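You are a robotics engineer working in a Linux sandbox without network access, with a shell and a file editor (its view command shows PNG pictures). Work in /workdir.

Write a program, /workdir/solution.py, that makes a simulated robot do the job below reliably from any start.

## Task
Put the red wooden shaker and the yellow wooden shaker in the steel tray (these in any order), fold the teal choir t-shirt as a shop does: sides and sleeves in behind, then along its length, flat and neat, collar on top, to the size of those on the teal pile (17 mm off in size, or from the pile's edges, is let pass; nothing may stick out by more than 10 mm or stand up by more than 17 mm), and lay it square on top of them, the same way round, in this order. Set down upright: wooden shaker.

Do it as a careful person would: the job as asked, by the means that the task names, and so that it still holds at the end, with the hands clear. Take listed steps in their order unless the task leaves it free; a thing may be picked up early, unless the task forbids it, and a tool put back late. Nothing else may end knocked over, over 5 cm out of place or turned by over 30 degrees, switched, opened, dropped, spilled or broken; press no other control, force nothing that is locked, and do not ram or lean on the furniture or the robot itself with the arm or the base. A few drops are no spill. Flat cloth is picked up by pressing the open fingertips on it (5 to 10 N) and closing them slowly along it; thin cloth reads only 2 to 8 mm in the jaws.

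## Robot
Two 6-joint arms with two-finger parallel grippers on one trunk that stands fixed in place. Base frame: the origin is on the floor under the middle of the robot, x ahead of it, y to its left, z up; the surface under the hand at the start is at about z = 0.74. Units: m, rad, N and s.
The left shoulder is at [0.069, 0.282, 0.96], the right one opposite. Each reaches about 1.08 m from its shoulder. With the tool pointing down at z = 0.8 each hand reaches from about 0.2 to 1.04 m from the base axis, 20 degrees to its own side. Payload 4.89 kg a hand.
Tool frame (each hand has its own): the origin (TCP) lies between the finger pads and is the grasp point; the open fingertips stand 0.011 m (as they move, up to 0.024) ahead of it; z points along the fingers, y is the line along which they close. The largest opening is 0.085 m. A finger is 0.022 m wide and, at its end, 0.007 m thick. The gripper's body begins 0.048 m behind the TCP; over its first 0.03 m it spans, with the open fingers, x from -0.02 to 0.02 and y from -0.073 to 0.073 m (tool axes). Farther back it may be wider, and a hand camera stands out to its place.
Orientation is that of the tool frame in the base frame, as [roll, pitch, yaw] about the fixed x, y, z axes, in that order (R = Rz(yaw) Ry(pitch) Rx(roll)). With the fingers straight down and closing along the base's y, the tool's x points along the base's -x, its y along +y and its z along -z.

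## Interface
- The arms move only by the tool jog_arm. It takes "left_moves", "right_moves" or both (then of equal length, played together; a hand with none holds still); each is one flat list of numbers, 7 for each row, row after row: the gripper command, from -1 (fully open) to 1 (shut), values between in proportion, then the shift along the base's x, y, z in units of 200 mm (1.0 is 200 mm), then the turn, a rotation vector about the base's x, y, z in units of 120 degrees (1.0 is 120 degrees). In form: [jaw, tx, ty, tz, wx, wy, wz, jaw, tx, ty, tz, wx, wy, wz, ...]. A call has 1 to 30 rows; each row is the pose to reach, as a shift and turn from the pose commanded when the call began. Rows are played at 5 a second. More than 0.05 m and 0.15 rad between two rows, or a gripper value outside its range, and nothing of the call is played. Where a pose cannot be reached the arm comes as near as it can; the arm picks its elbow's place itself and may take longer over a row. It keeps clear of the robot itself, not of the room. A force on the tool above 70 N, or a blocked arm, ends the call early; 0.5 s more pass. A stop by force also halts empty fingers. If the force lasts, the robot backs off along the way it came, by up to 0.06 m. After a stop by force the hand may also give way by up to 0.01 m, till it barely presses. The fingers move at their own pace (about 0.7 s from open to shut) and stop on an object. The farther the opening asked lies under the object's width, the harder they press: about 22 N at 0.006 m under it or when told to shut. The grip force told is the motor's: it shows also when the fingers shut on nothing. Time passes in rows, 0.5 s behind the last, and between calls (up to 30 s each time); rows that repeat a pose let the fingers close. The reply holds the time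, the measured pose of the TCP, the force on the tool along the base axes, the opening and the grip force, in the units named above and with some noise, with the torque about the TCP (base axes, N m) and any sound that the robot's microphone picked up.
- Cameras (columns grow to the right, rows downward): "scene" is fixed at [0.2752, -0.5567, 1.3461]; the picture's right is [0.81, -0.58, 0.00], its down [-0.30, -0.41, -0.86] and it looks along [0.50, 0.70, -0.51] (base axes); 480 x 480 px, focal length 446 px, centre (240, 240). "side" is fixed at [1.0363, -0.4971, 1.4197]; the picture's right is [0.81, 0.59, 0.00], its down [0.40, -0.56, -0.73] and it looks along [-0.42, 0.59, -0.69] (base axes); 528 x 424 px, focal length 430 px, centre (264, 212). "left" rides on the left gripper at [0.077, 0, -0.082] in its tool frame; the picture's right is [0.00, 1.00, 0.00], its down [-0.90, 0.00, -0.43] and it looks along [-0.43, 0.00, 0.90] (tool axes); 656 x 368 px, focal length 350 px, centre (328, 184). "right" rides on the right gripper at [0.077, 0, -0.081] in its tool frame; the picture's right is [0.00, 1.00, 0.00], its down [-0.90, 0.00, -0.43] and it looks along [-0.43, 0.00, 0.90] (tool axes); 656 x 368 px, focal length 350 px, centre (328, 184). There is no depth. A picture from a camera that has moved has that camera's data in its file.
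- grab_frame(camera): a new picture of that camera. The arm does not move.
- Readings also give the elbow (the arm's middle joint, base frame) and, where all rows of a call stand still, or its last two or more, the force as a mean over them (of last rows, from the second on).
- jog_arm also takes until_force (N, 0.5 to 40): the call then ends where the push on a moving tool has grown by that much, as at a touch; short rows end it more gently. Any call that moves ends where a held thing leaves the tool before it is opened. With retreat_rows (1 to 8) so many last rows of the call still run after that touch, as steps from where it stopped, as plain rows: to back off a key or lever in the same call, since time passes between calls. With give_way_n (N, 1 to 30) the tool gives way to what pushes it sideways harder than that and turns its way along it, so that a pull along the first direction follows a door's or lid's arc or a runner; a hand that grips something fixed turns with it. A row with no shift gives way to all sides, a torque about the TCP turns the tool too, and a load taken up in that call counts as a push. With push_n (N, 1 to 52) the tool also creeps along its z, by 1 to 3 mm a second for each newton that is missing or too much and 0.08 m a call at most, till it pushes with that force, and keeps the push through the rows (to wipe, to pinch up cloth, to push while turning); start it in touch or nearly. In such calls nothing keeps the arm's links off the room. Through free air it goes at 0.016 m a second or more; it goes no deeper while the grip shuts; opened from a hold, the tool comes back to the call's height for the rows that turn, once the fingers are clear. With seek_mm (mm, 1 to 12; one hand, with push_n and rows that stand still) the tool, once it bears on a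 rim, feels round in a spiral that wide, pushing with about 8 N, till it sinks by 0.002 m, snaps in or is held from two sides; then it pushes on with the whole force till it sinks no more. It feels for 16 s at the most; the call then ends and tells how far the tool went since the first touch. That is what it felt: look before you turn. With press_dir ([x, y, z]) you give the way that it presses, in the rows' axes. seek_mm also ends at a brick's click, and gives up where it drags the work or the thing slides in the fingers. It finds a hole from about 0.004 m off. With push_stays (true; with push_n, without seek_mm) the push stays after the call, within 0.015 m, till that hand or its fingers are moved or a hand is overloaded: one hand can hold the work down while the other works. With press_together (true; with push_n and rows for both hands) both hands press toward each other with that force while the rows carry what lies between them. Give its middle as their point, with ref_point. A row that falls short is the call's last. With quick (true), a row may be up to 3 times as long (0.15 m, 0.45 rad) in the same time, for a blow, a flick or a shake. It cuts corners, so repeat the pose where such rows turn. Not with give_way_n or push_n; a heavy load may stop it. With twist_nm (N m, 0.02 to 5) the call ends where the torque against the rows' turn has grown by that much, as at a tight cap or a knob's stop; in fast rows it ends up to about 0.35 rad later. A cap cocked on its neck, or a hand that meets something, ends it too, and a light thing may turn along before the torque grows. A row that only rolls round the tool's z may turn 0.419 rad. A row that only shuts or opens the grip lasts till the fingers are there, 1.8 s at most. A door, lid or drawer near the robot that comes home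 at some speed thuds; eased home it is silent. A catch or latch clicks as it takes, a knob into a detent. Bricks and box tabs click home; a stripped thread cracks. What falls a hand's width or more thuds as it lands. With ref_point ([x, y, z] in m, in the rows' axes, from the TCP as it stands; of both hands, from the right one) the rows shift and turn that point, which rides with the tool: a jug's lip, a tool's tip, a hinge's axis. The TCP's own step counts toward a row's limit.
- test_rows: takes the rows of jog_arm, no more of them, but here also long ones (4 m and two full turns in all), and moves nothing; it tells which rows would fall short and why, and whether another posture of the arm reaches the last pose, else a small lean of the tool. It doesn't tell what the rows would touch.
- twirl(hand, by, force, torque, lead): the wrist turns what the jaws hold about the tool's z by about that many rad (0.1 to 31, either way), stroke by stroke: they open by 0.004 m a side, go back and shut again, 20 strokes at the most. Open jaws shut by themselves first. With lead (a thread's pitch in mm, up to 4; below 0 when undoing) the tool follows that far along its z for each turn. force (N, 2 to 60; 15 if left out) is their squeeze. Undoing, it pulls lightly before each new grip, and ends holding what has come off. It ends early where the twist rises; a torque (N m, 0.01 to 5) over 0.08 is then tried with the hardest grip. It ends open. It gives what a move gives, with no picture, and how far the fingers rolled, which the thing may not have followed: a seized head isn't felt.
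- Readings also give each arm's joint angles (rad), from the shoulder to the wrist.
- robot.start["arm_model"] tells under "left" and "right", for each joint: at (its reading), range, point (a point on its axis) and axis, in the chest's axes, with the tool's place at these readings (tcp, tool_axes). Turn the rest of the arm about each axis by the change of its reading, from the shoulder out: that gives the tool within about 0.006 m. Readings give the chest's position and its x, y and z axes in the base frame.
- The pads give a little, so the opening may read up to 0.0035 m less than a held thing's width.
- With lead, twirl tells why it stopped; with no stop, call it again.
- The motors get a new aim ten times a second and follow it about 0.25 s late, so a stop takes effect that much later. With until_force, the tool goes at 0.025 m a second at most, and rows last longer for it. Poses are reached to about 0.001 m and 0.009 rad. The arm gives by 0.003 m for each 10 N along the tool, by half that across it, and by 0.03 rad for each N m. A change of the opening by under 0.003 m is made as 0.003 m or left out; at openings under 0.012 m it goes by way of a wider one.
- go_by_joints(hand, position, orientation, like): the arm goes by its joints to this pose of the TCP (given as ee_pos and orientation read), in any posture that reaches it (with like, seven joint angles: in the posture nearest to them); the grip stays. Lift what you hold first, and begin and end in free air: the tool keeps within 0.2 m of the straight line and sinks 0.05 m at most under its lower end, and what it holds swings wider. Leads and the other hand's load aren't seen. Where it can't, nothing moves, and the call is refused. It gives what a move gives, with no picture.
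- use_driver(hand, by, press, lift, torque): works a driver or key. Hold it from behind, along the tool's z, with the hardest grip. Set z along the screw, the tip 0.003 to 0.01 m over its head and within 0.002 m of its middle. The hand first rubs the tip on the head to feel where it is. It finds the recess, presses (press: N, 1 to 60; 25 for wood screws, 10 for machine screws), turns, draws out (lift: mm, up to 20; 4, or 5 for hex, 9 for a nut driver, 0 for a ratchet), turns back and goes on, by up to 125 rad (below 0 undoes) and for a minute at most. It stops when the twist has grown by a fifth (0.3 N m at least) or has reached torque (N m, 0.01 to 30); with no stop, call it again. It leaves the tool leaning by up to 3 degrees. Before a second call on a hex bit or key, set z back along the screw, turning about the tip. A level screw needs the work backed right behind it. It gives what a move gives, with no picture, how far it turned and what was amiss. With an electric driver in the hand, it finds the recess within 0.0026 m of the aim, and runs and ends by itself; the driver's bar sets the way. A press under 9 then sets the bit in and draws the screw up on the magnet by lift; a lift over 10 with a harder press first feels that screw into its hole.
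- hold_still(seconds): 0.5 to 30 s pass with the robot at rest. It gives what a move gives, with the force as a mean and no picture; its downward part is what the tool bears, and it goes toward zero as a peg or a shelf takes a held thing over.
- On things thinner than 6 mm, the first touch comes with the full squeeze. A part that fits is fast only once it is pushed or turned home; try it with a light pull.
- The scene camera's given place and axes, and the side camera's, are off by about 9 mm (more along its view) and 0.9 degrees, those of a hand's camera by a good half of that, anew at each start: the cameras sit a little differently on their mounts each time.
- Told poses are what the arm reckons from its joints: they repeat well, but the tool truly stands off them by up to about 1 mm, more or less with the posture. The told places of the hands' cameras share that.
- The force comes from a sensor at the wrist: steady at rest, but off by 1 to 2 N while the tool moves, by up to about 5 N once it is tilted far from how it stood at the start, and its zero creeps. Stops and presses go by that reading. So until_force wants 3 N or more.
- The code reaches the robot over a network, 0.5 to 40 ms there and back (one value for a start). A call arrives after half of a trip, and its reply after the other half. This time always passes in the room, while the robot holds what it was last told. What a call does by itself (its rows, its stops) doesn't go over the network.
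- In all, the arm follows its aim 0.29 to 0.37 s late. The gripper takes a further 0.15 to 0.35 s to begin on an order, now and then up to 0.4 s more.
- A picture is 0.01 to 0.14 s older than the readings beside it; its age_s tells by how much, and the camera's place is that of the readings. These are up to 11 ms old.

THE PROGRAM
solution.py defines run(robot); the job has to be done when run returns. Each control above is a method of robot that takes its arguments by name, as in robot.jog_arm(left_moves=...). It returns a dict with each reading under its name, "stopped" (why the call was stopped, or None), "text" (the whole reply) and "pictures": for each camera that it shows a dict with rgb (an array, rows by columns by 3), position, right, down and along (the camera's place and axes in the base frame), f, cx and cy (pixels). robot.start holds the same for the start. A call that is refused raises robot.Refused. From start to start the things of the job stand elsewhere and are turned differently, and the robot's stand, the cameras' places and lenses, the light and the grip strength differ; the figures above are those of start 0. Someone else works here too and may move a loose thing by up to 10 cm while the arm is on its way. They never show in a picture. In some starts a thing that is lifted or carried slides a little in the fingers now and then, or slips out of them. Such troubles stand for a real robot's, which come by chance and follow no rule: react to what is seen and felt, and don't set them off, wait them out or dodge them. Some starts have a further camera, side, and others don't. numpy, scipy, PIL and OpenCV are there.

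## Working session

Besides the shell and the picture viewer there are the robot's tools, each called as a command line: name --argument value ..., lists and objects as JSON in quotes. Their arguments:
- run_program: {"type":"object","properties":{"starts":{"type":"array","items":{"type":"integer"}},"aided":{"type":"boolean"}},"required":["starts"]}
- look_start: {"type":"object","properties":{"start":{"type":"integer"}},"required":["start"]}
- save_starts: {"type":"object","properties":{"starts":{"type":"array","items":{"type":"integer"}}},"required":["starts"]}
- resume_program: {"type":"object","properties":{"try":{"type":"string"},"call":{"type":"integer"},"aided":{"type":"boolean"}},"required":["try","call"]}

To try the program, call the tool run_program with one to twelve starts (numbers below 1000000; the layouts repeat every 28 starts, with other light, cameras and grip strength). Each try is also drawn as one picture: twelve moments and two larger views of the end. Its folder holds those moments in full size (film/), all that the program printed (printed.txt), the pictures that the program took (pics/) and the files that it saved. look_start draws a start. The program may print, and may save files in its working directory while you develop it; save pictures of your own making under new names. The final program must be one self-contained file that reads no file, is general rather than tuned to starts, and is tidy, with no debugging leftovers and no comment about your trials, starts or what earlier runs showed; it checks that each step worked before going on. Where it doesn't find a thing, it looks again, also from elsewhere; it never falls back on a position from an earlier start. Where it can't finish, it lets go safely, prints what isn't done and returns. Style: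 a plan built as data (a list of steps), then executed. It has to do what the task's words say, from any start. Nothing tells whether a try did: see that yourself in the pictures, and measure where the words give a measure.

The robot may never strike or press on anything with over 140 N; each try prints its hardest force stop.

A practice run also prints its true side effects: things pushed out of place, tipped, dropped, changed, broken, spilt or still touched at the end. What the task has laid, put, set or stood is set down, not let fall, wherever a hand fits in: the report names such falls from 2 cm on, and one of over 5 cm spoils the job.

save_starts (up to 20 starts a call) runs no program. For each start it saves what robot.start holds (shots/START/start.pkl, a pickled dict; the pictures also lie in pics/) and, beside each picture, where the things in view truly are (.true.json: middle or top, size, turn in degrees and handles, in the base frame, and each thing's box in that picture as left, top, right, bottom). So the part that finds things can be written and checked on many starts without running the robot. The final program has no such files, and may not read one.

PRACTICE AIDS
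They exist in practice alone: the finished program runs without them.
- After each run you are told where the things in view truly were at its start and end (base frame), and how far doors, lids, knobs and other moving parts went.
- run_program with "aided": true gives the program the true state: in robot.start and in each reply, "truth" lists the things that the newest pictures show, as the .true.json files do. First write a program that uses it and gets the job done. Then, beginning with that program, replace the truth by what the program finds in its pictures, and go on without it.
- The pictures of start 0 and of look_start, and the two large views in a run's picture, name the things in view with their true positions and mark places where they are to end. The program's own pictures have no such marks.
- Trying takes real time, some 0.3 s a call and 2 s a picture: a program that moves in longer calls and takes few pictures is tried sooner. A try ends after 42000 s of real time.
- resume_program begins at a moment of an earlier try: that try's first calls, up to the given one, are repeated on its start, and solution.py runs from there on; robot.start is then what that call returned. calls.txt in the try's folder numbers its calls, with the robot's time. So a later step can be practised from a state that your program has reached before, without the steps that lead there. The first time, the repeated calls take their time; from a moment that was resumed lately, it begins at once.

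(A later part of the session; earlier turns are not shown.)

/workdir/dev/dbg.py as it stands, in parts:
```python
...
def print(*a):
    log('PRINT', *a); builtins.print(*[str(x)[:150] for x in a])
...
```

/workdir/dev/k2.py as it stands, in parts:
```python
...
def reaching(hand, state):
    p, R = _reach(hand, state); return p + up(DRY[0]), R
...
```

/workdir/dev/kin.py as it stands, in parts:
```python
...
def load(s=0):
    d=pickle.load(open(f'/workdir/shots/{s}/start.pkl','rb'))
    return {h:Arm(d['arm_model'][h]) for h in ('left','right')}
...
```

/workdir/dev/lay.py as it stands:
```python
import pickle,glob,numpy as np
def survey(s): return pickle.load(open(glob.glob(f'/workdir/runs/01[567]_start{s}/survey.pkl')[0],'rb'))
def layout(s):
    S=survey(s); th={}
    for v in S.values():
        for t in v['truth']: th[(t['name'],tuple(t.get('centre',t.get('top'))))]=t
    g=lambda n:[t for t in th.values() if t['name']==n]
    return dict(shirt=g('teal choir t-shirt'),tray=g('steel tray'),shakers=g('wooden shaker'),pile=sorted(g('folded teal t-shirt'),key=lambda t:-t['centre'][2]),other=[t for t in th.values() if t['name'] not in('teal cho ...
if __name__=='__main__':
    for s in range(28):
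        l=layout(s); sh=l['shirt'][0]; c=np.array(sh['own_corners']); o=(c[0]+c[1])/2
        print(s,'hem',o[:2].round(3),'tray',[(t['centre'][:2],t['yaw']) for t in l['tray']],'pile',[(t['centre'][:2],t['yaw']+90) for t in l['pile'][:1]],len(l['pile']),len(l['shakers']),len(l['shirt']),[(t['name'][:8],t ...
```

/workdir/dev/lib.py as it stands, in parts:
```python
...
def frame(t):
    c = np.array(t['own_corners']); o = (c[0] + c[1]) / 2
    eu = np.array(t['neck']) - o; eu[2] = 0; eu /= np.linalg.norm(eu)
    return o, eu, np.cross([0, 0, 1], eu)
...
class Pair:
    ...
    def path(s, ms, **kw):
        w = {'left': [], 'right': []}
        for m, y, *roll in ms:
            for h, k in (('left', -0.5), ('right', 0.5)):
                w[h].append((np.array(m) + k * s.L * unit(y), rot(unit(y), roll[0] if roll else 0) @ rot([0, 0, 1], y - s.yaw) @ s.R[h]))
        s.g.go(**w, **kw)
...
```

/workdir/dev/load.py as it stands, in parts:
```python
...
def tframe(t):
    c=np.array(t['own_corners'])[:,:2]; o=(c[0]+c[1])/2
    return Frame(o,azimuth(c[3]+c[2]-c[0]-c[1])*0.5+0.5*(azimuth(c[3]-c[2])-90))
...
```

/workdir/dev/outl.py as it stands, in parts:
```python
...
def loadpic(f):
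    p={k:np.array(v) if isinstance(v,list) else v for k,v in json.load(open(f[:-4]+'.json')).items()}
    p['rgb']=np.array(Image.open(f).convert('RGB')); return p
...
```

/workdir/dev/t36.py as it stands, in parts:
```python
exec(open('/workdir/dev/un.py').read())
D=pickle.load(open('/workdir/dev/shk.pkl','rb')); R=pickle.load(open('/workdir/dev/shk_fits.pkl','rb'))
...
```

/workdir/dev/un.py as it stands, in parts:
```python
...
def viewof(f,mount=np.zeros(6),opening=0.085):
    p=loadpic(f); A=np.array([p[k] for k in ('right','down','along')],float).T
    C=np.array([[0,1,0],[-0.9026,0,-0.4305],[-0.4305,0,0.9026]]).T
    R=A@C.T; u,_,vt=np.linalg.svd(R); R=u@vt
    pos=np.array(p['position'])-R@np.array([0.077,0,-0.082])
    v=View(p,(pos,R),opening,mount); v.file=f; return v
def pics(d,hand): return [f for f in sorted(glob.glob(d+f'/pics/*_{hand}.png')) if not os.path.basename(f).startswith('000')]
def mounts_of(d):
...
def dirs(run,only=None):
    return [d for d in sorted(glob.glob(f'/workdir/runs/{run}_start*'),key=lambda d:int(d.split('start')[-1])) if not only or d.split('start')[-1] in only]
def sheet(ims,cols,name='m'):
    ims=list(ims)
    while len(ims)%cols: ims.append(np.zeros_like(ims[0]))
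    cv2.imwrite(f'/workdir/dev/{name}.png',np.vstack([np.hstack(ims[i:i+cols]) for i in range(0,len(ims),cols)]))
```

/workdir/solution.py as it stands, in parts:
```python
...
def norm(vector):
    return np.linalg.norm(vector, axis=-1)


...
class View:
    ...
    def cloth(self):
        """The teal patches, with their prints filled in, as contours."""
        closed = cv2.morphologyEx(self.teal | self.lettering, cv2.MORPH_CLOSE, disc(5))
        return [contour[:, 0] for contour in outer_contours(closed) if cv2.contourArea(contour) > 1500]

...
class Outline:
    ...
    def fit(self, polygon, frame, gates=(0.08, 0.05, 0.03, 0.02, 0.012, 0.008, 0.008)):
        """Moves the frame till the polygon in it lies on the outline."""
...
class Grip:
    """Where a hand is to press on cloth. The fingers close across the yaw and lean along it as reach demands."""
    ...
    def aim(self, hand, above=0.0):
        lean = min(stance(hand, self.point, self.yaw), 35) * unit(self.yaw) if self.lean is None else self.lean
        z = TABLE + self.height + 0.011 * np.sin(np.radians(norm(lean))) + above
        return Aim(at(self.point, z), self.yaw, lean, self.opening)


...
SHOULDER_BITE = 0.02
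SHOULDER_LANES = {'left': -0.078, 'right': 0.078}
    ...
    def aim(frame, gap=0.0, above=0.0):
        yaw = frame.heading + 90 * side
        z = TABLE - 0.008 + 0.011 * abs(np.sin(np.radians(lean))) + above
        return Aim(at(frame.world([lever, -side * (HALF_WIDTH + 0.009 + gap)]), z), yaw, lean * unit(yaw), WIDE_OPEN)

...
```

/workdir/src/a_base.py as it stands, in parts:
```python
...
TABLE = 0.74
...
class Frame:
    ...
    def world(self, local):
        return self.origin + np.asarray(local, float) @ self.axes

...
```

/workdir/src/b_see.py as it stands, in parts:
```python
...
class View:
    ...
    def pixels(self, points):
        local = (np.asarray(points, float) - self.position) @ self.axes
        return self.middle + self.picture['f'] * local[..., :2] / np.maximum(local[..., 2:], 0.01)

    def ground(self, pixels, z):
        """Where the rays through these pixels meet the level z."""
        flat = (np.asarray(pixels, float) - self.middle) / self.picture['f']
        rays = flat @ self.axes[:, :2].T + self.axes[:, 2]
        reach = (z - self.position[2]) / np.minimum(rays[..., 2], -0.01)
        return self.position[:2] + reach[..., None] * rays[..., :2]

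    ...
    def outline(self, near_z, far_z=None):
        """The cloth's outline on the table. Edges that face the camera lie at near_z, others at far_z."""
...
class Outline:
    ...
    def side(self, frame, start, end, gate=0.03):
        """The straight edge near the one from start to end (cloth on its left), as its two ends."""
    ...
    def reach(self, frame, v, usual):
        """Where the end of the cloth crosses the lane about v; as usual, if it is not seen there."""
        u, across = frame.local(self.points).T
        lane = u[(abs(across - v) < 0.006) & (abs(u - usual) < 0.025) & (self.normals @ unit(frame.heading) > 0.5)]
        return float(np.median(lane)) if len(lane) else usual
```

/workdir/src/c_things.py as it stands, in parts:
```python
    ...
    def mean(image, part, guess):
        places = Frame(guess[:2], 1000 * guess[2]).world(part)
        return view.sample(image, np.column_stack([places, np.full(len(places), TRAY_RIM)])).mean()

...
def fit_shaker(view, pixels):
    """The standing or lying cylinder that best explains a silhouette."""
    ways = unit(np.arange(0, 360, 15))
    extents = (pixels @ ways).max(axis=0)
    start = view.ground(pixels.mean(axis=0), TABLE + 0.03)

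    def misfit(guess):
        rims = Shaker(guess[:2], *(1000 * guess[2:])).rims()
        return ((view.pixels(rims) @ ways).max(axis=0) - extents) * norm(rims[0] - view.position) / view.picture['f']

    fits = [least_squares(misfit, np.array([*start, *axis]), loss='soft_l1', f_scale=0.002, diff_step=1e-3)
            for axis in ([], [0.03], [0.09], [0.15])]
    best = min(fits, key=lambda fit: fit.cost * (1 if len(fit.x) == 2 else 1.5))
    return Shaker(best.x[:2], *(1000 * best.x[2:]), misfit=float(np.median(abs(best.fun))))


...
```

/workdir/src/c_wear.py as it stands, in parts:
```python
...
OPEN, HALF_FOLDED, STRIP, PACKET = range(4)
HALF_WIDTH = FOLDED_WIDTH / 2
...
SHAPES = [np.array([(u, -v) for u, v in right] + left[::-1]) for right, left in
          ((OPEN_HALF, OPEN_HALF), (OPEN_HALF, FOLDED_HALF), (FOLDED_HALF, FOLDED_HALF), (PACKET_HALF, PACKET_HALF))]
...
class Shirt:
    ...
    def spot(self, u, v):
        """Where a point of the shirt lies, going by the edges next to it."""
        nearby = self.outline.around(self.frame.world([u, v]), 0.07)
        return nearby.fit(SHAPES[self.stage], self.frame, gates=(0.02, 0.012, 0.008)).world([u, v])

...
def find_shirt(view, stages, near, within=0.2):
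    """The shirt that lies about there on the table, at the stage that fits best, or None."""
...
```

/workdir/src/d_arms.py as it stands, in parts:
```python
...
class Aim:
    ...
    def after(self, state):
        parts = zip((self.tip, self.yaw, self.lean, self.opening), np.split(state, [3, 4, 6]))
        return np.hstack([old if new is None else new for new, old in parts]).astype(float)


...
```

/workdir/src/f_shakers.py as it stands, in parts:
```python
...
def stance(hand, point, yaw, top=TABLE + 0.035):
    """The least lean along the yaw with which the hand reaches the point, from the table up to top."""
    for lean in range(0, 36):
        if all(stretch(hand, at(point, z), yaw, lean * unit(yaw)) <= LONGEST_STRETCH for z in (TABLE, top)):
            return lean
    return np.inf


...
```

View /workdir/dev/m.png

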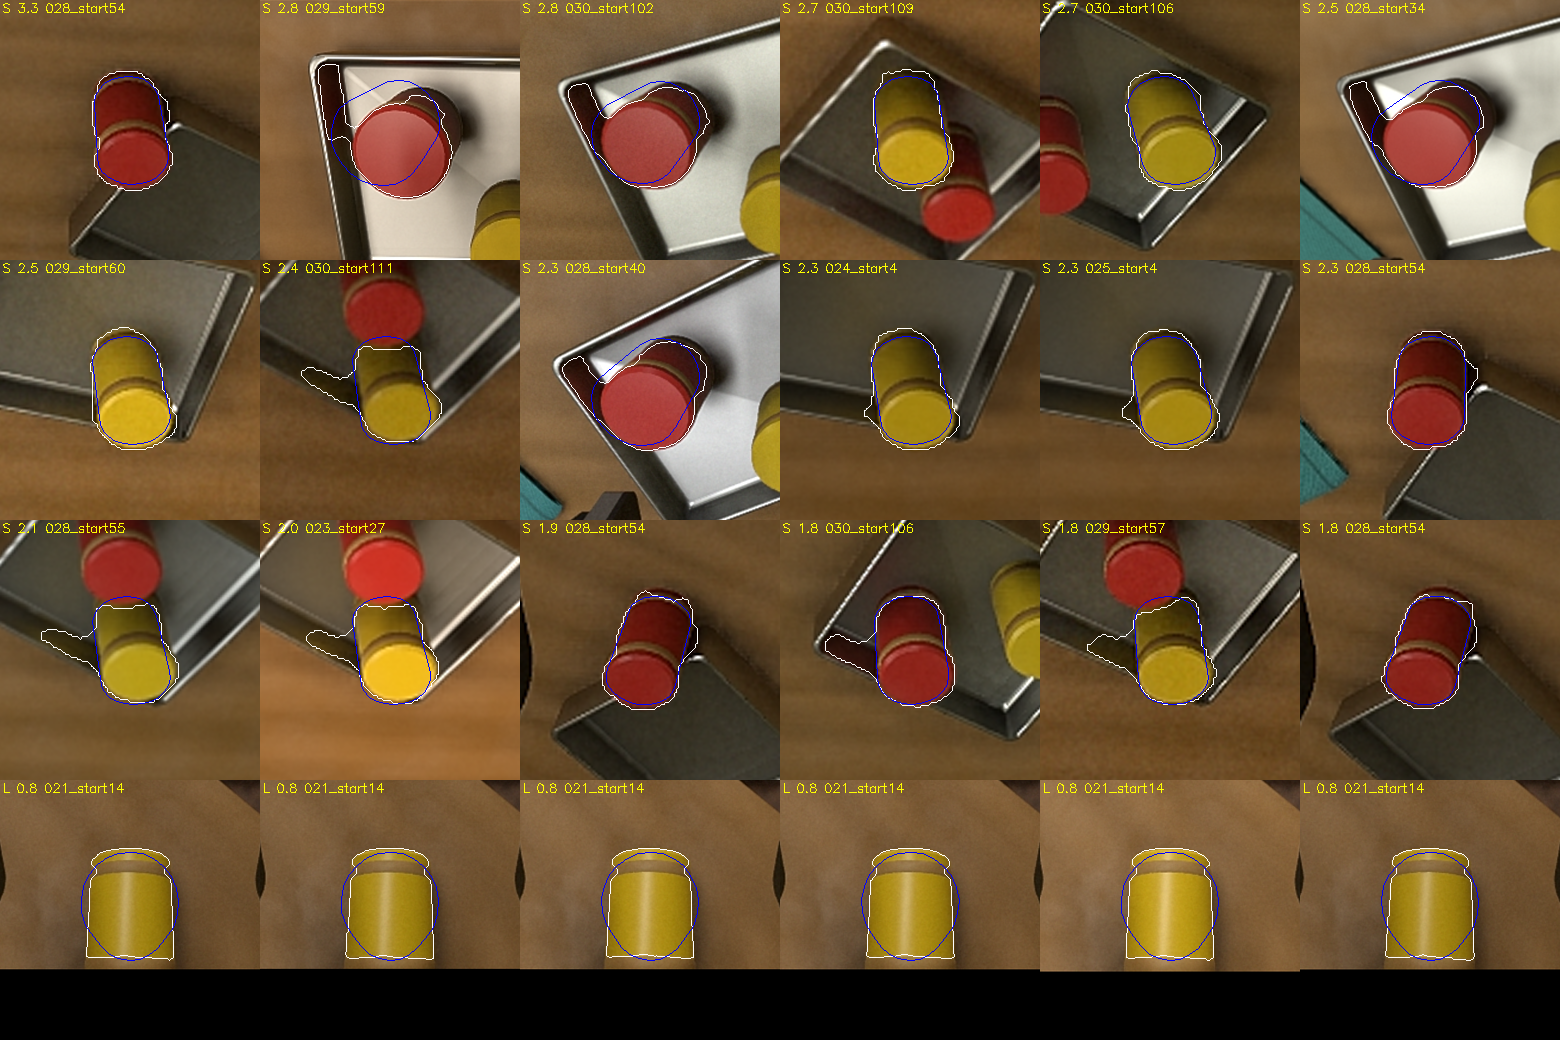

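```bash
cd /workdir; python - <<'E'
f='src/c_things.py'; s=open(f).read()
a="""    best = min(fits, key=lambda fit: fit.cost * (1 if len(fit.x) == 2 else 1.5))
"""
b="""    best = min(fits, key=lambda fit: fit.cost * (1 if len(fit.x) == 2 else 4))
"""
assert a in s; s=s.replace(a,b)
a='''    """The standing or lying cylinder that best explains a silhouette."""
'''
b='''    """The cylinder that best explains a silhouette. Reflections blur it, so a lying one has to fit much better."""
'''
assert a in s; open(f,'w').write(s.replace(a,b))
E
cat > dev/t37.py <<'E'
# last N right pictures of a start, cropped round the teal: t37.py RUN start N cols
exec(open('/workdir/dev/un.py').read())
d=dirs(sys.argv[1],[sys.argv[2]])[0]; n=int(sys.argv[3]); cols=int(sys.argv[4]); N=1600//cols; ims=[]
for f in sorted(pics(d,'right')+pics(d,'left'))[-n:]:
    v=viewof(f); cs=v.cloth()
    if not cs: continue
    c=min(cs,key=lambda c:norm(c.mean(0)-(328,184))); x,y,w,h=cv2.boundingRect(c); k=N/(1.15*max(w,h))
    o=cv2.warpAffine(v.picture['rgb'][...,::-1],np.array([[k,0,N/2-k*(x+w/2)],[0,k,N/2-k*(y+h/2)]]),(N,N),flags=cv2.INTER_CUBIC)
    o=cv2.convertScaleAbs(o,alpha=125/np.median(o[...,1][o[...,1]>0]))
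    cv2.putText(o,os.path.basename(f),(2,14),0,.5,(0,255,255)); ims.append(o)
sheet(ims,cols)
E
python dev/t37.py 030 111 18 4
```

```text
(no output)
```

View /workdir/dev/m.png

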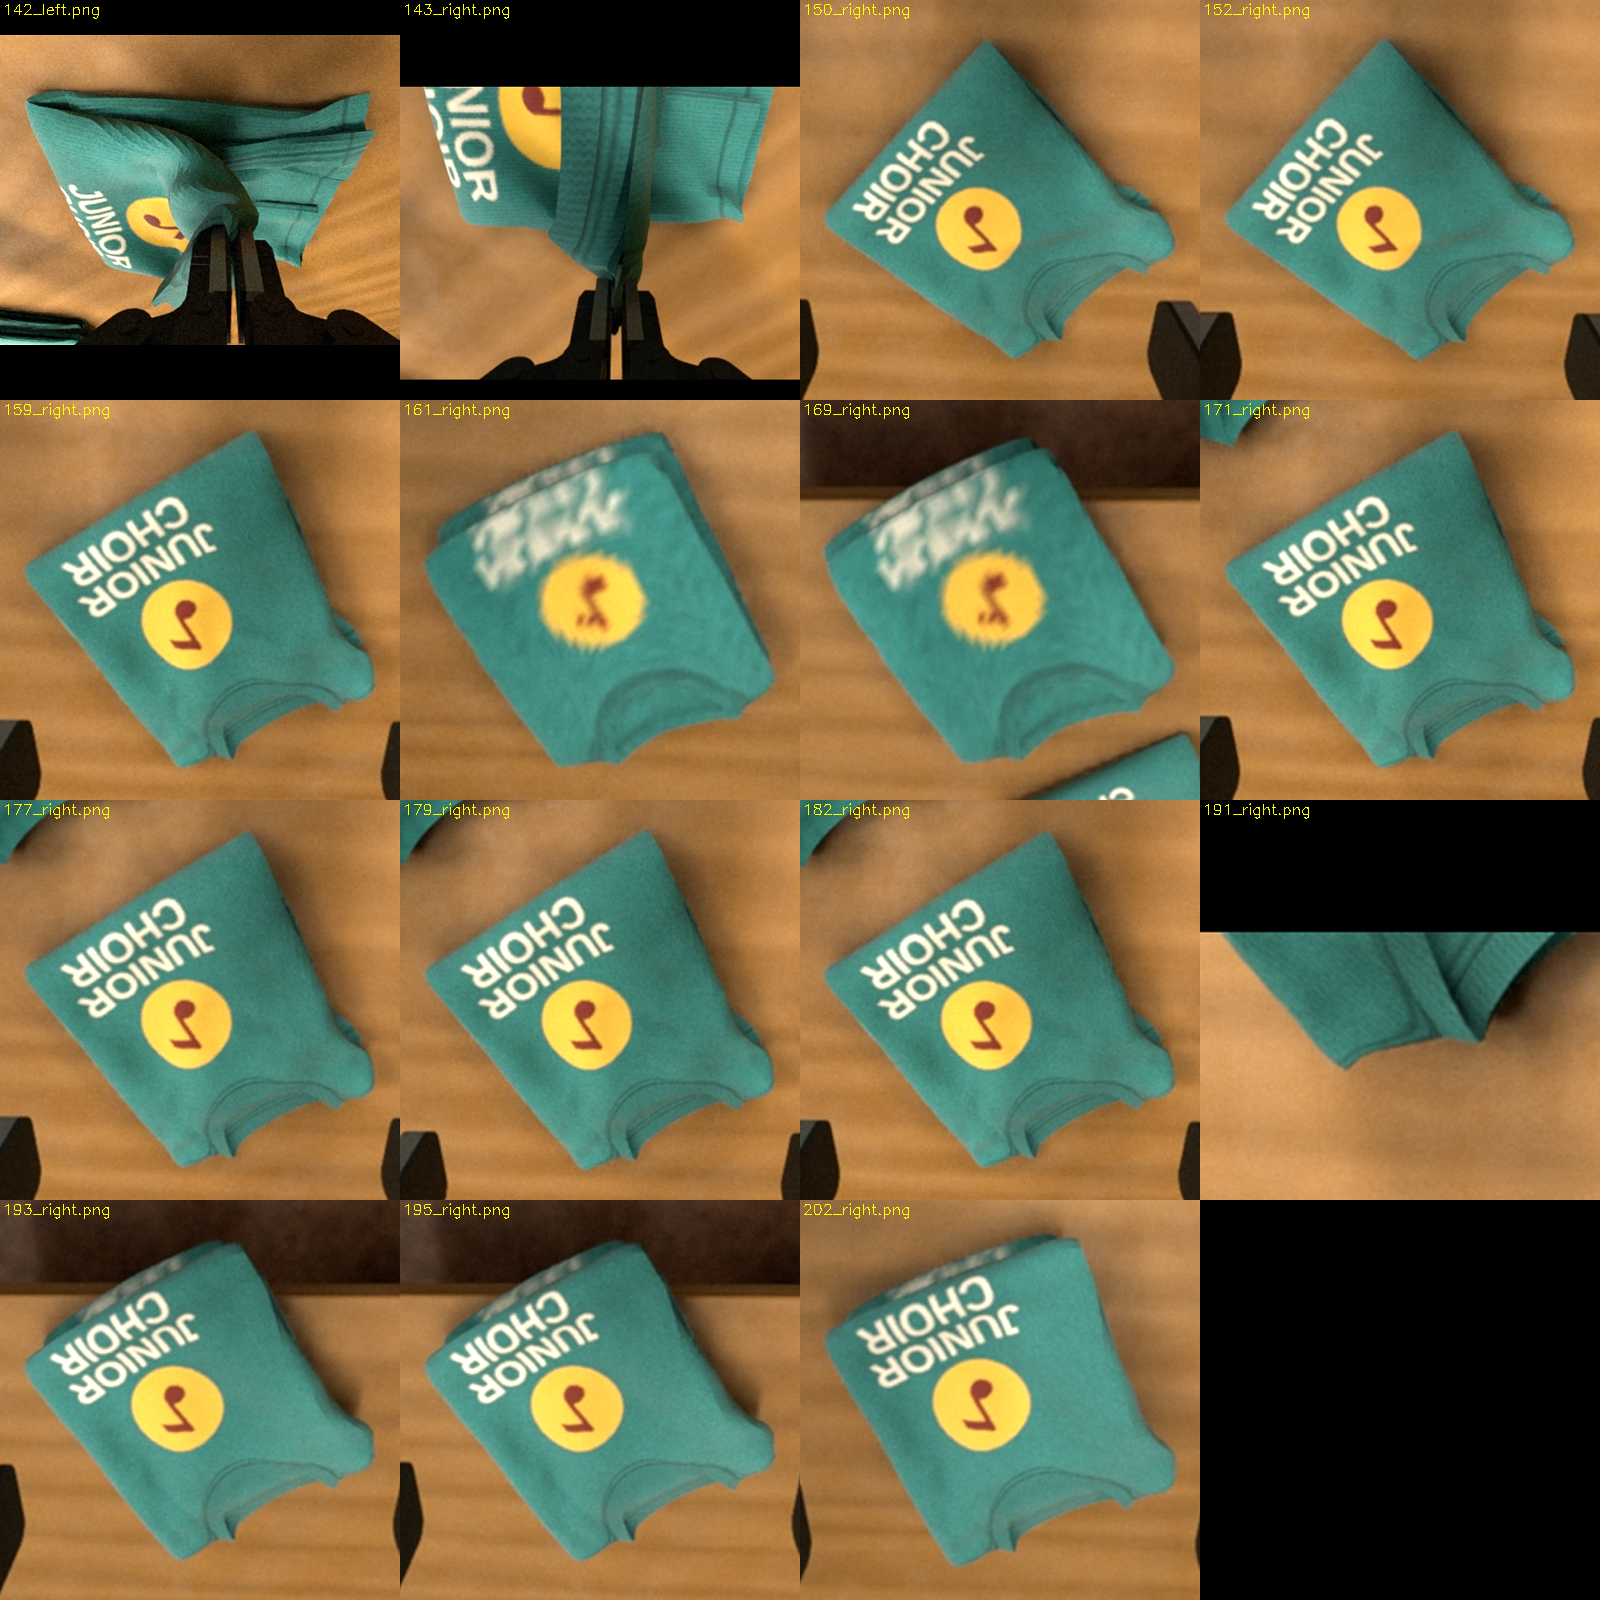

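```bash
cd /workdir; cat > dev/t38.py <<'E'
# strip before the length fold + left/right mid-fold pictures: t38.py RUN
exec(open('/workdir/dev/un.py').read())
A=[];B=[]
for d in dirs(sys.argv[1]):
    s=d.split('start')[-1]; M=mounts_of(d); allp=sorted(pics(d,'right')+pics(d,'left')); num=lambda f:int(os.path.basename(f)[:3])
    i=[i for i in range(len(allp)-1) if 'left' in allp[i] and 'right' in allp[i+1] and num(allp[i+1])==num(allp[i])+1]
    if not i: continue
    i=i[-1]
    im=cv2.resize(loadpic(allp[i])['rgb'][...,::-1],(533,299)); im=cv2.convertScaleAbs(im,alpha=115/np.median(im[...,1])); cv2.putText(im,s,(2,14),0,.5,(0,255,255)); A.append(im)
    v=viewof(allp[i-1],M['right']); sh=find_shirt(v,[STRIP],v.ground(np.array([328,184.]),TABLE),.3); F=sh.frame
    res=.001; U,V=np.meshgrid(np.arange(-.03,.5,res),.13-np.arange(0,.26,res)); W=F.world(np.stack([U,V],-1))
    im=cv2.remap(v.picture['rgb'],v.pixels(np.dstack([W,np.full(U.shape,TABLE+.006)])).astype('f4'),None,cv2.INTER_CUBIC)[...,::-1].copy()
    im=cv2.convertScaleAbs(im,alpha=125/np.median(im[...,1][im[...,1]>0]))
    P=lambda p:np.round(np.stack([(np.array(p)[...,0]+.03)/res,(.13-np.array(p)[...,1])/res],-1)).astype(np.int32)
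    cv2.polylines(im,[P(SHAPES[STRIP])],True,(255,255,255),1)
    for vv in SHOULDER_LANES.values(): cv2.circle(im,tuple(P((sh.outline.reach(F,vv,.427)-SHOULDER_BITE,vv)).tolist()),3,(0,0,255),-1)
    cv2.putText(im,s,(2,14),0,.5,(0,255,255)); B.append(im)
sheet(A,3); sheet(B,3,'m2')
E
python dev/t38.py 030
```

```text
(no output)
```

View /workdir/dev/m.png

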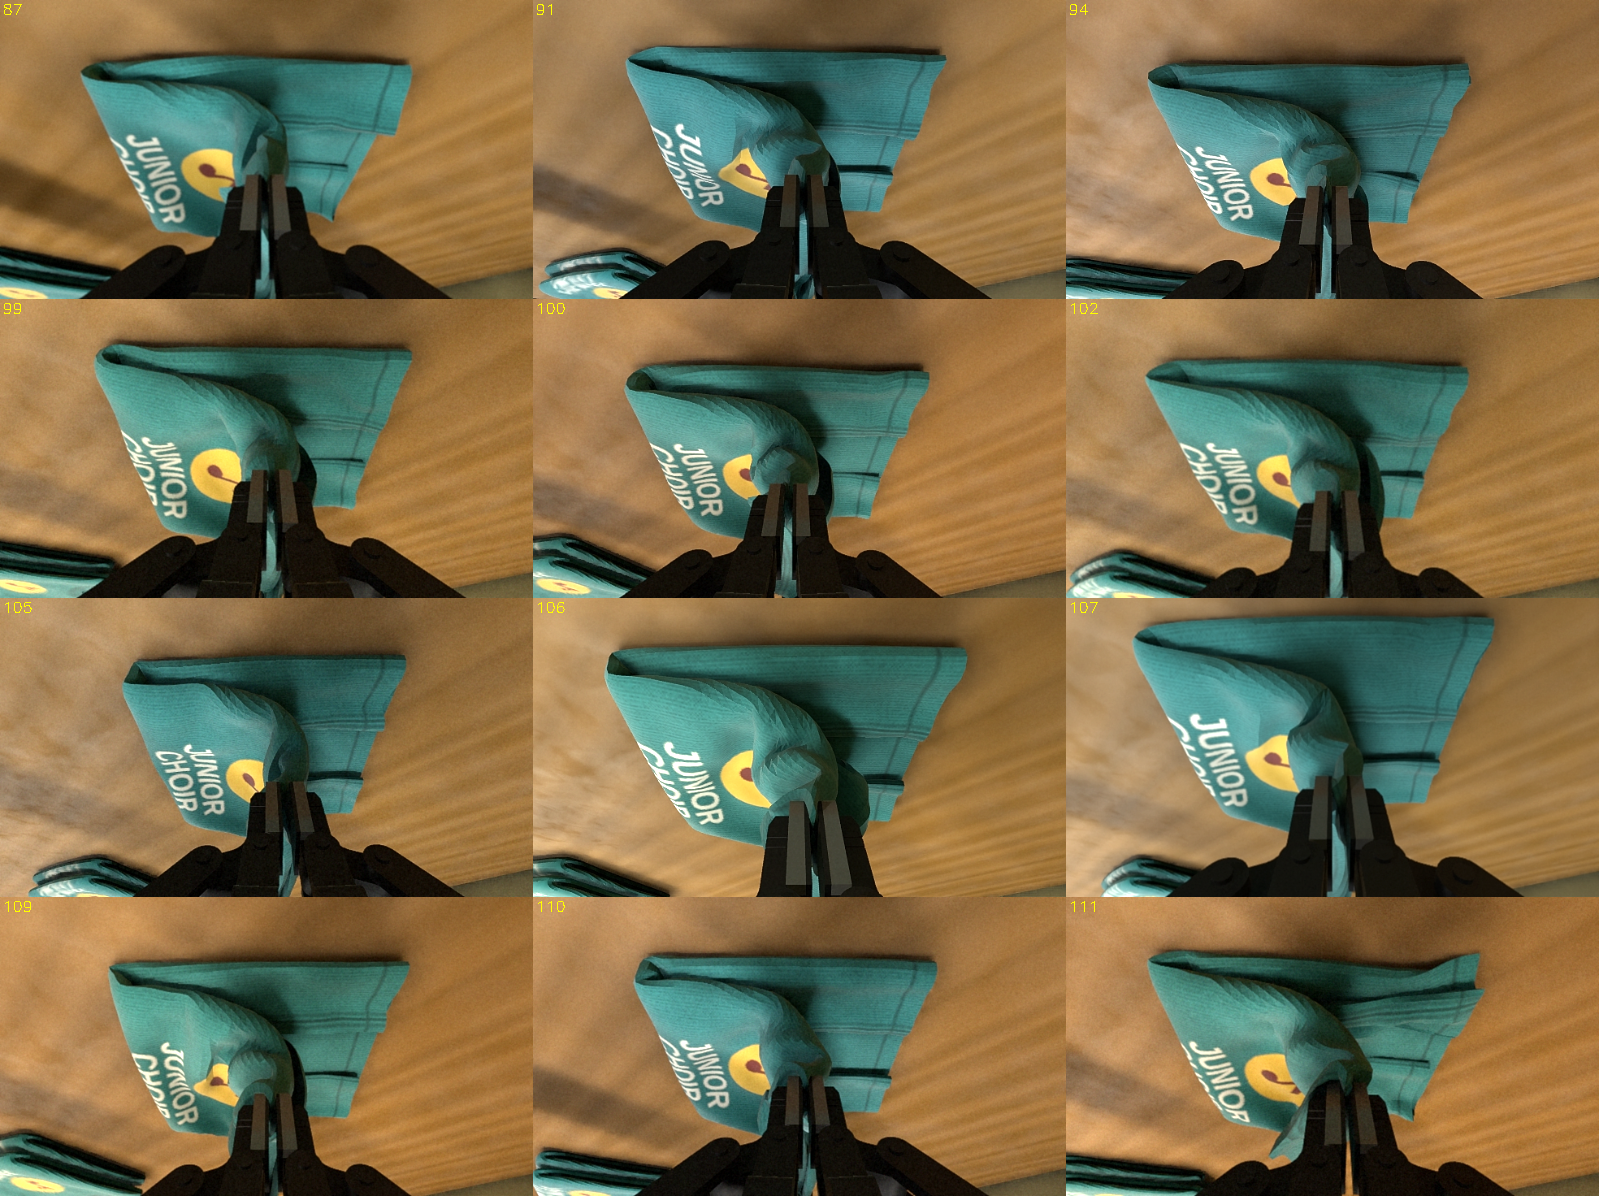

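View /workdir/dev/m2.png

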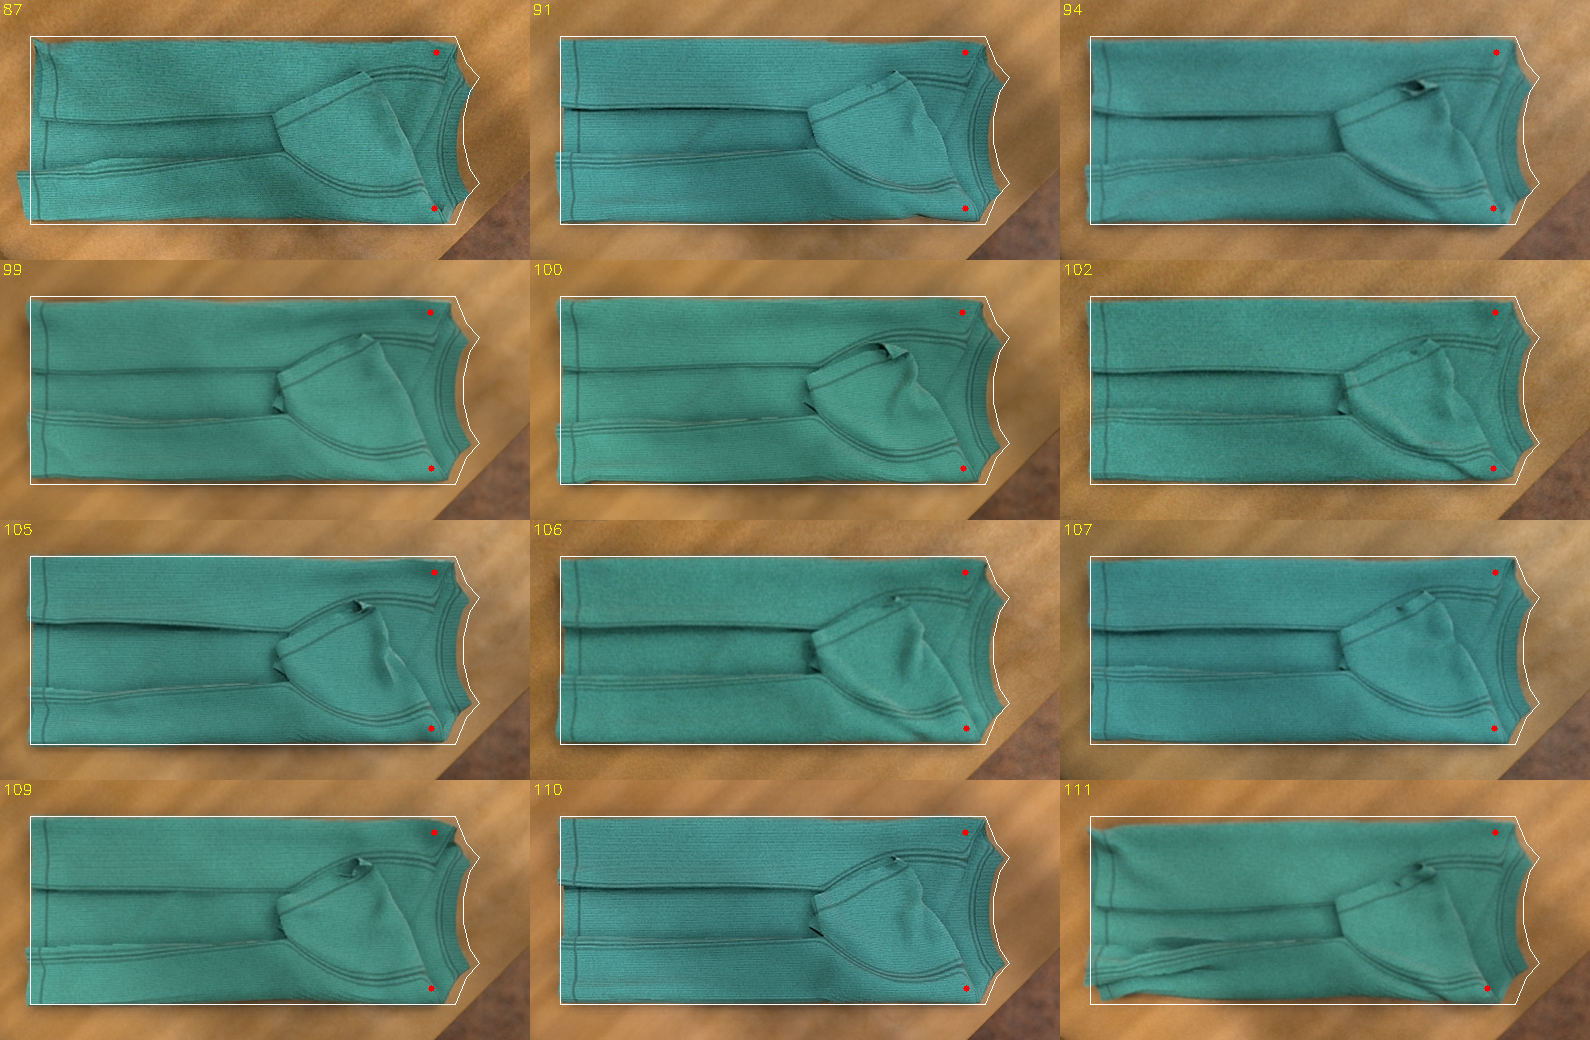

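```bash
cd /workdir; cat > dev/t39.py <<'E'
# all right pictures between the fold start and length fold, rectified: t39.py RUN starts
exec(open('/workdir/dev/un.py').read())
B=[]
for d in dirs(sys.argv[1],sys.argv[2].split(',')):
    s=d.split('start')[-1]; M=mounts_of(d); allp=sorted(pics(d,'right')+pics(d,'left')); num=lambda f:int(os.path.basename(f)[:3])
    i=[i for i in range(len(allp)-1) if 'left' in allp[i] and 'right' in allp[i+1] and num(allp[i+1])==num(allp[i])+1][-1]
    for f in (allp[i-5],allp[i-3],allp[i-1]):
        v=viewof(f,M['right']); sh=find_shirt(v,[HALF_FOLDED,STRIP],v.ground(np.array([328,184.]),TABLE),.3); F=sh.frame
        res=.001; U,V=np.meshgrid(np.arange(-.03,.5,res),.12-np.arange(0,.39,res)); W=F.world(np.stack([U,V],-1))
        im=cv2.remap(v.picture['rgb'],v.pixels(np.dstack([W,np.full(U.shape,TABLE+.006)])).astype('f4'),None,cv2.INTER_CUBIC)[...,::-1].copy()
        im=cv2.convertScaleAbs(im,alpha=125/np.median(im[...,1][im[...,1]>0]))
        P=lambda p:np.round(np.stack([(np.array(p)[...,0]+.03)/res,(.12-np.array(p)[...,1])/res],-1)).astype(np.int32)
        cv2.polylines(im,[P(SHAPES[sh.stage])],True,(255,255,255),1)
        cv2.putText(im,f'{s} {num(f)} {F.origin.round(3)} {F.heading:.0f}',(2,14),0,.5,(0,255,255)); B.append(im)
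sheet(B,3)
E
python dev/t39.py 030 87,111,94
```

```text
(no output)
```

View /workdir/dev/m.png

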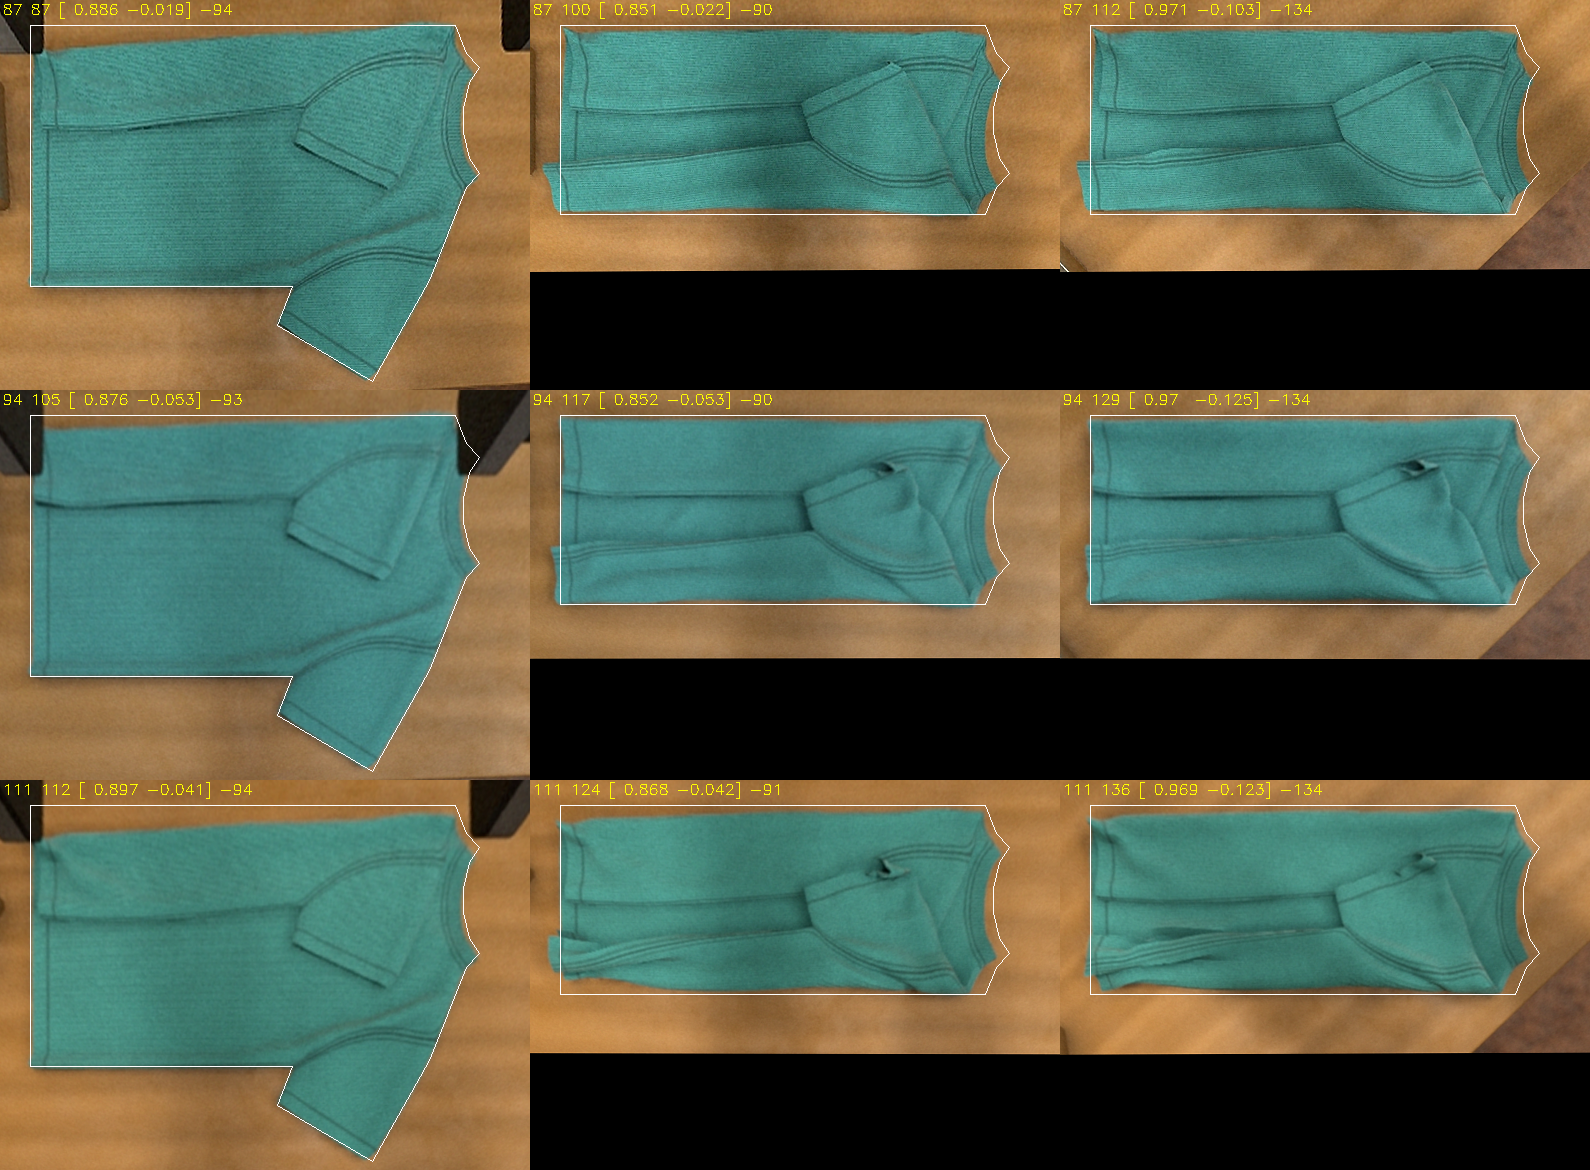

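```bash
cd /workdir; cat > dev/t40.py <<'E'
exec(open('/workdir/dev/un.py').read())
rows=[]
for run in sys.argv[1:]:
  for d in dirs(run):
    s=int(d.split('start')[-1])
    try: M=mounts_of(d)
    except Exception as e: print(d,e); continue
    fs=pics(d,'right'); O=None; H=None
    for f in fs[3:]:
        v=viewof(f,M['right']); near=v.ground(np.array([328,184.]),TABLE)
        try: sh=find_shirt(v,[OPEN,HALF_FOLDED],near,.3)
        except Trouble: continue
        if sh is None: continue
        if sh.stage==OPEN and sh.cover>.7: O=sh
        elif sh.stage==HALF_FOLDED and O is not None: H=sh; break
    if H is None: print(run,s,'none'); continue
    hem=O.spot(0.018,-.097); turn = next((turn for turn in (0, 10, 20) if stance('left', hem, O.frame.heading - turn) <= 22), 30)
    lean=stance('left',hem,O.frame.heading-turn)
    fold = np.polyfit(*H.outline.side(H.frame, (0.37, HALF_WIDTH), (0.04, HALF_WIDTH),gate=.04).T, 1)
    near=H.outline.side(H.frame,(0.02,-.166),(0.24,-.166)); nl=np.polyfit(*near.T,1)
    rows.append((hem[1],hem[0],run,s,s%28,turn,lean,np.polyval(fold,.018)-np.polyval(nl,.018)-.166,np.polyval(fold,.397)-np.polyval(nl,.397)-.166,H.frame.heading))
for r in sorted(rows): print('hem y %.3f x %.3f run %s start %3d lay %2d turn %2d lean %2.0f  v hem %.3f shoulder %.3f head %.1f'%r)
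E
time python dev/t40.py 028 029 030
```

```text
028 54 none
029 82 none
hem y -0.422 x 0.633 run 028 start  55 lay 27 turn 30 lean 31  v hem 0.068 shoulder 0.094 head -94.6
hem y -0.420 x 0.635 run 030 start 111 lay 27 turn 30 lean 32  v hem 0.067 shoulder 0.085 head -93.5
hem y -0.368 x 0.677 run 030 start  87 lay  3 turn 30 lean 23  v hem 0.070 shoulder 0.096 head -93.8
hem y -0.367 x 0.675 run 029 start  59 lay  3 turn 30 lean 23  v hem 0.068 shoulder 0.092 head -93.4
hem y -0.364 x 0.690 run 029 start  65 lay  9 turn 30 lean 25  v hem 0.071 shoulder 0.087 head -93.4
hem y -0.361 x 0.649 run 028 start  38 lay 10 turn 20 lean 19  v hem 0.072 shoulder 0.093 head -93.7
hem y -0.359 x 0.650 run 030 start  94 lay 10 turn 10 lean 22  v hem 0.082 shoulder 0.093 head -92.5
hem y -0.343 x 0.621 run 029 start  69 lay 13 turn  0 lean 14  v hem 0.084 shoulder 0.101 head -91.3
hem y -0.327 x 0.653 run 030 start  99 lay 15 turn  0 lean 17  v hem 0.084 shoulder 0.093 head -89.9
hem y -0.326 x 0.668 run 029 start  56 lay  0 turn  0 lean 20  v hem 0.083 shoulder 0.095 head -92.5
hem y -0.326 x 0.638 run 030 start 105 lay 21 turn  0 lean 13  v hem 0.090 shoulder 0.090 head -89.3
hem y -0.318 x 0.626 run 030 start 110 lay 26 turn  0 lean  8  v hem 0.090 shoulder 0.096 head -89.2
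hem y -0.318 x 0.620 run 030 start 107 lay 23 turn  0 lean  7  v hem 0.089 shoulder 0.096 head -91.0
hem y -0.317 x 0.631 run 028 start  45 lay 17 turn  0 lean  9  v hem 0.088 shoulder 0.092 head -89.9
hem y -0.314 x 0.671 run 028 start  42 lay 14 turn  0 lean 17  v hem 0.090 shoulder 0.092 head -89.2
hem y -0.314 x 0.683 run 028 start  53 lay 25 turn  0 lean 19  v hem 0.089 shoulder 0.097 head -91.1
hem y -0.313 x 0.682 run 030 start 109 lay 25 turn  0 lean 18  v hem 0.080 shoulder 0.091 head -90.7
hem y -0.311 x 0.649 run 030 start  91 lay  7 turn  0 lean 11  v hem 0.088 shoulder 0.096 head -89.4
hem y -0.310 x 0.648 run 028 start  35 lay  7 turn  0 lean 11  v hem 0.080 shoulder 0.094 head -91.0
hem y -0.309 x 0.622 run 030 start 102 lay 18 turn  0 lean  4  v hem 0.089 shoulder 0.090 head -89.1
hem y -0.308 x 0.653 run 029 start  61 lay  5 turn  0 lean 11  v hem 0.081 shoulder 0.095 head -91.9
hem y -0.306 x 0.661 run 029 start  67 lay 11 turn  0 lean 12  v hem 0.088 shoulder 0.096 head -89.2
hem y -0.303 x 0.648 run 030 start 100 lay 16 turn  0 lean  8  v hem 0.086 shoulder 0.097 head -89.2
hem y -0.299 x 0.652 run 029 start  57 lay  1 turn  0 lean  8  v hem 0.089 shoulder 0.087 head -89.2
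hem y -0.297 x 0.664 run 028 start  36 lay  8 turn  0 lean 10  v hem 0.089 shoulder 0.095 head -89.4
hem y -0.295 x 0.678 run 029 start  60 lay  4 turn  0 lean 12  v hem 0.089 shoulder 0.095 head -89.6
hem y -0.281 x 0.679 run 029 start  80 lay 24 turn  0 lean  9  v hem 0.090 shoulder 0.094 head -90.3
hem y -0.276 x 0.664 run 028 start  40 lay 12 turn  0 lean  5  v hem 0.086 shoulder 0.098 head -89.6
hem y -0.267 x 0.654 run 028 start  34 lay  6 turn  0 lean  0  v hem 0.091 shoulder 0.091 head -88.8
hem y -0.252 x 0.672 run 028 start  48 lay 20 turn  0 lean  0  v hem 0.090 shoulder 0.093 head -90.0
hem y -0.248 x 0.638 run 030 start 106 lay 22 turn  0 lean  0  v hem 0.091 shoulder 0.095 head -89.9
hem y -0.247 x 0.638 run 028 start  50 lay 22 turn  0 lean  0  v hem 0.089 shoulder 0.096 head -89.6
hem y -0.244 x 0.651 run 029 start  58 lay  2 turn  0 lean  0  v hem 0.090 shoulder 0.092 head -89.2
hem y -0.224 x 0.653 run 029 start  75 lay 19 turn  0 lean  0  v hem 0.090 shoulder 0.094 head -89.5
real	0m12.157s
user	0m11.847s
sys	0m0.444s
```

```bash
cd /workdir; cat > dev/t41.py <<'E'
exec(open('/workdir/dev/load.py').read())
rows=[]
for s in range(28):
    S=survey_data(s); t=[t for t in S['shirt']['truth'] if t['name']=='teal choir t-shirt'][0]; F=tframe(t); out=[]
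    for base,k in ((0,0),(.003,.0007)):
        for turn in (0,10,20,30):
            p=F.world([.018,-.097-base-k*turn]); l=stance('left',p,F.heading-turn)
            if l<=22: break
        g=Grip(p,F.heading-turn,.036).aim('left'); st=g.after(np.zeros(7)); pos,ax=reaching('left',st)
        st2=st.copy(); st2[2]+=.08; _,ax2=reaching('left',st2)
        out.append('turn %2d lean %4.0f tilt across %.1f (above: lean %.0f)'%(turn,l,np.degrees(np.arcsin(ax[2,1])),np.degrees(np.arccos(-ax2[2,2]))))
    rows.append((p[1],s,round(F.heading,1),out))
for r in sorted(rows)[:16]: print(round(r[0],3),*r[1:])
E
python dev/t41.py
```

```text
-0.447 27 2.6 ['turn 30 lean   32 tilt across 0.0 (above: lean 32)', 'turn 30 lean  inf tilt across -2.3 (above: lean 39)']
-0.392 3 -0.8 ['turn 30 lean   23 tilt across 0.0 (above: lean 23)', 'turn 30 lean   30 tilt across 0.0 (above: lean 30)']
-0.389 9 0.3 ['turn 30 lean   25 tilt across 0.0 (above: lean 25)', 'turn 30 lean   32 tilt across 0.0 (above: lean 32)']
-0.385 10 0.9 ['turn 20 lean   20 tilt across 0.0 (above: lean 20)', 'turn 30 lean   23 tilt across 0.0 (above: lean 24)']
-0.347 13 -2.0 ['turn  0 lean   14 tilt across -0.0 (above: lean 15)', 'turn  0 lean   15 tilt across 0.0 (above: lean 15)']
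-0.33 15 0.0 ['turn  0 lean   17 tilt across -0.0 (above: lean 17)', 'turn  0 lean   18 tilt across -0.0 (above: lean 18)']
-0.33 0 0.1 ['turn  0 lean   21 tilt across -0.0 (above: lean 21)', 'turn  0 lean   22 tilt across -0.0 (above: lean 22)']
-0.329 21 1.6 ['turn  0 lean   13 tilt across 0.0 (above: lean 14)', 'turn  0 lean   14 tilt across -0.0 (above: lean 15)']
-0.322 17 2.0 ['turn  0 lean   10 tilt across -0.0 (above: lean 10)', 'turn  0 lean   11 tilt across 0.0 (above: lean 11)']
-0.322 23 -0.2 ['turn  0 lean    7 tilt across 0.0 (above: lean 7)', 'turn  0 lean    7 tilt across 0.0 (above: lean 8)']
-0.322 26 -0.1 ['turn  0 lean    8 tilt across -0.0 (above: lean 9)', 'turn  0 lean    9 tilt across -0.0 (above: lean 9)']
-0.317 25 -1.4 ['turn  0 lean   18 tilt across -0.0 (above: lean 19)', 'turn  0 lean   19 tilt across -0.0 (above: lean 20)']
-0.316 14 0.6 ['turn  0 lean   17 tilt across -0.0 (above: lean 17)', 'turn  0 lean   18 tilt across 0.0 (above: lean 18)']
-0.314 7 1.7 ['turn  0 lean   11 tilt across 0.0 (above: lean 12)', 'turn  0 lean   12 tilt across 0.0 (above: lean 12)']
-0.314 5 0.2 ['turn  0 lean   12 tilt across -0.0 (above: lean 12)', 'turn  0 lean   13 tilt across -0.0 (above: lean 13)']
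-0.312 18 -1.7 ['turn  0 lean    4 tilt across -0.0 (above: lean 5)', 'turn  0 lean    5 tilt across 0.0 (above: lean 5)']/workdir/dev/t41.py:11: RuntimeWarning: invalid value encountered in arccos
  out.append('turn %2d lean %4.0f tilt across %.1f (above: lean %.0f)'%(turn,l,np.degrees(np.arcsin(ax[2,1])),np.degrees(np.arccos(-ax2[2,2]))))
```

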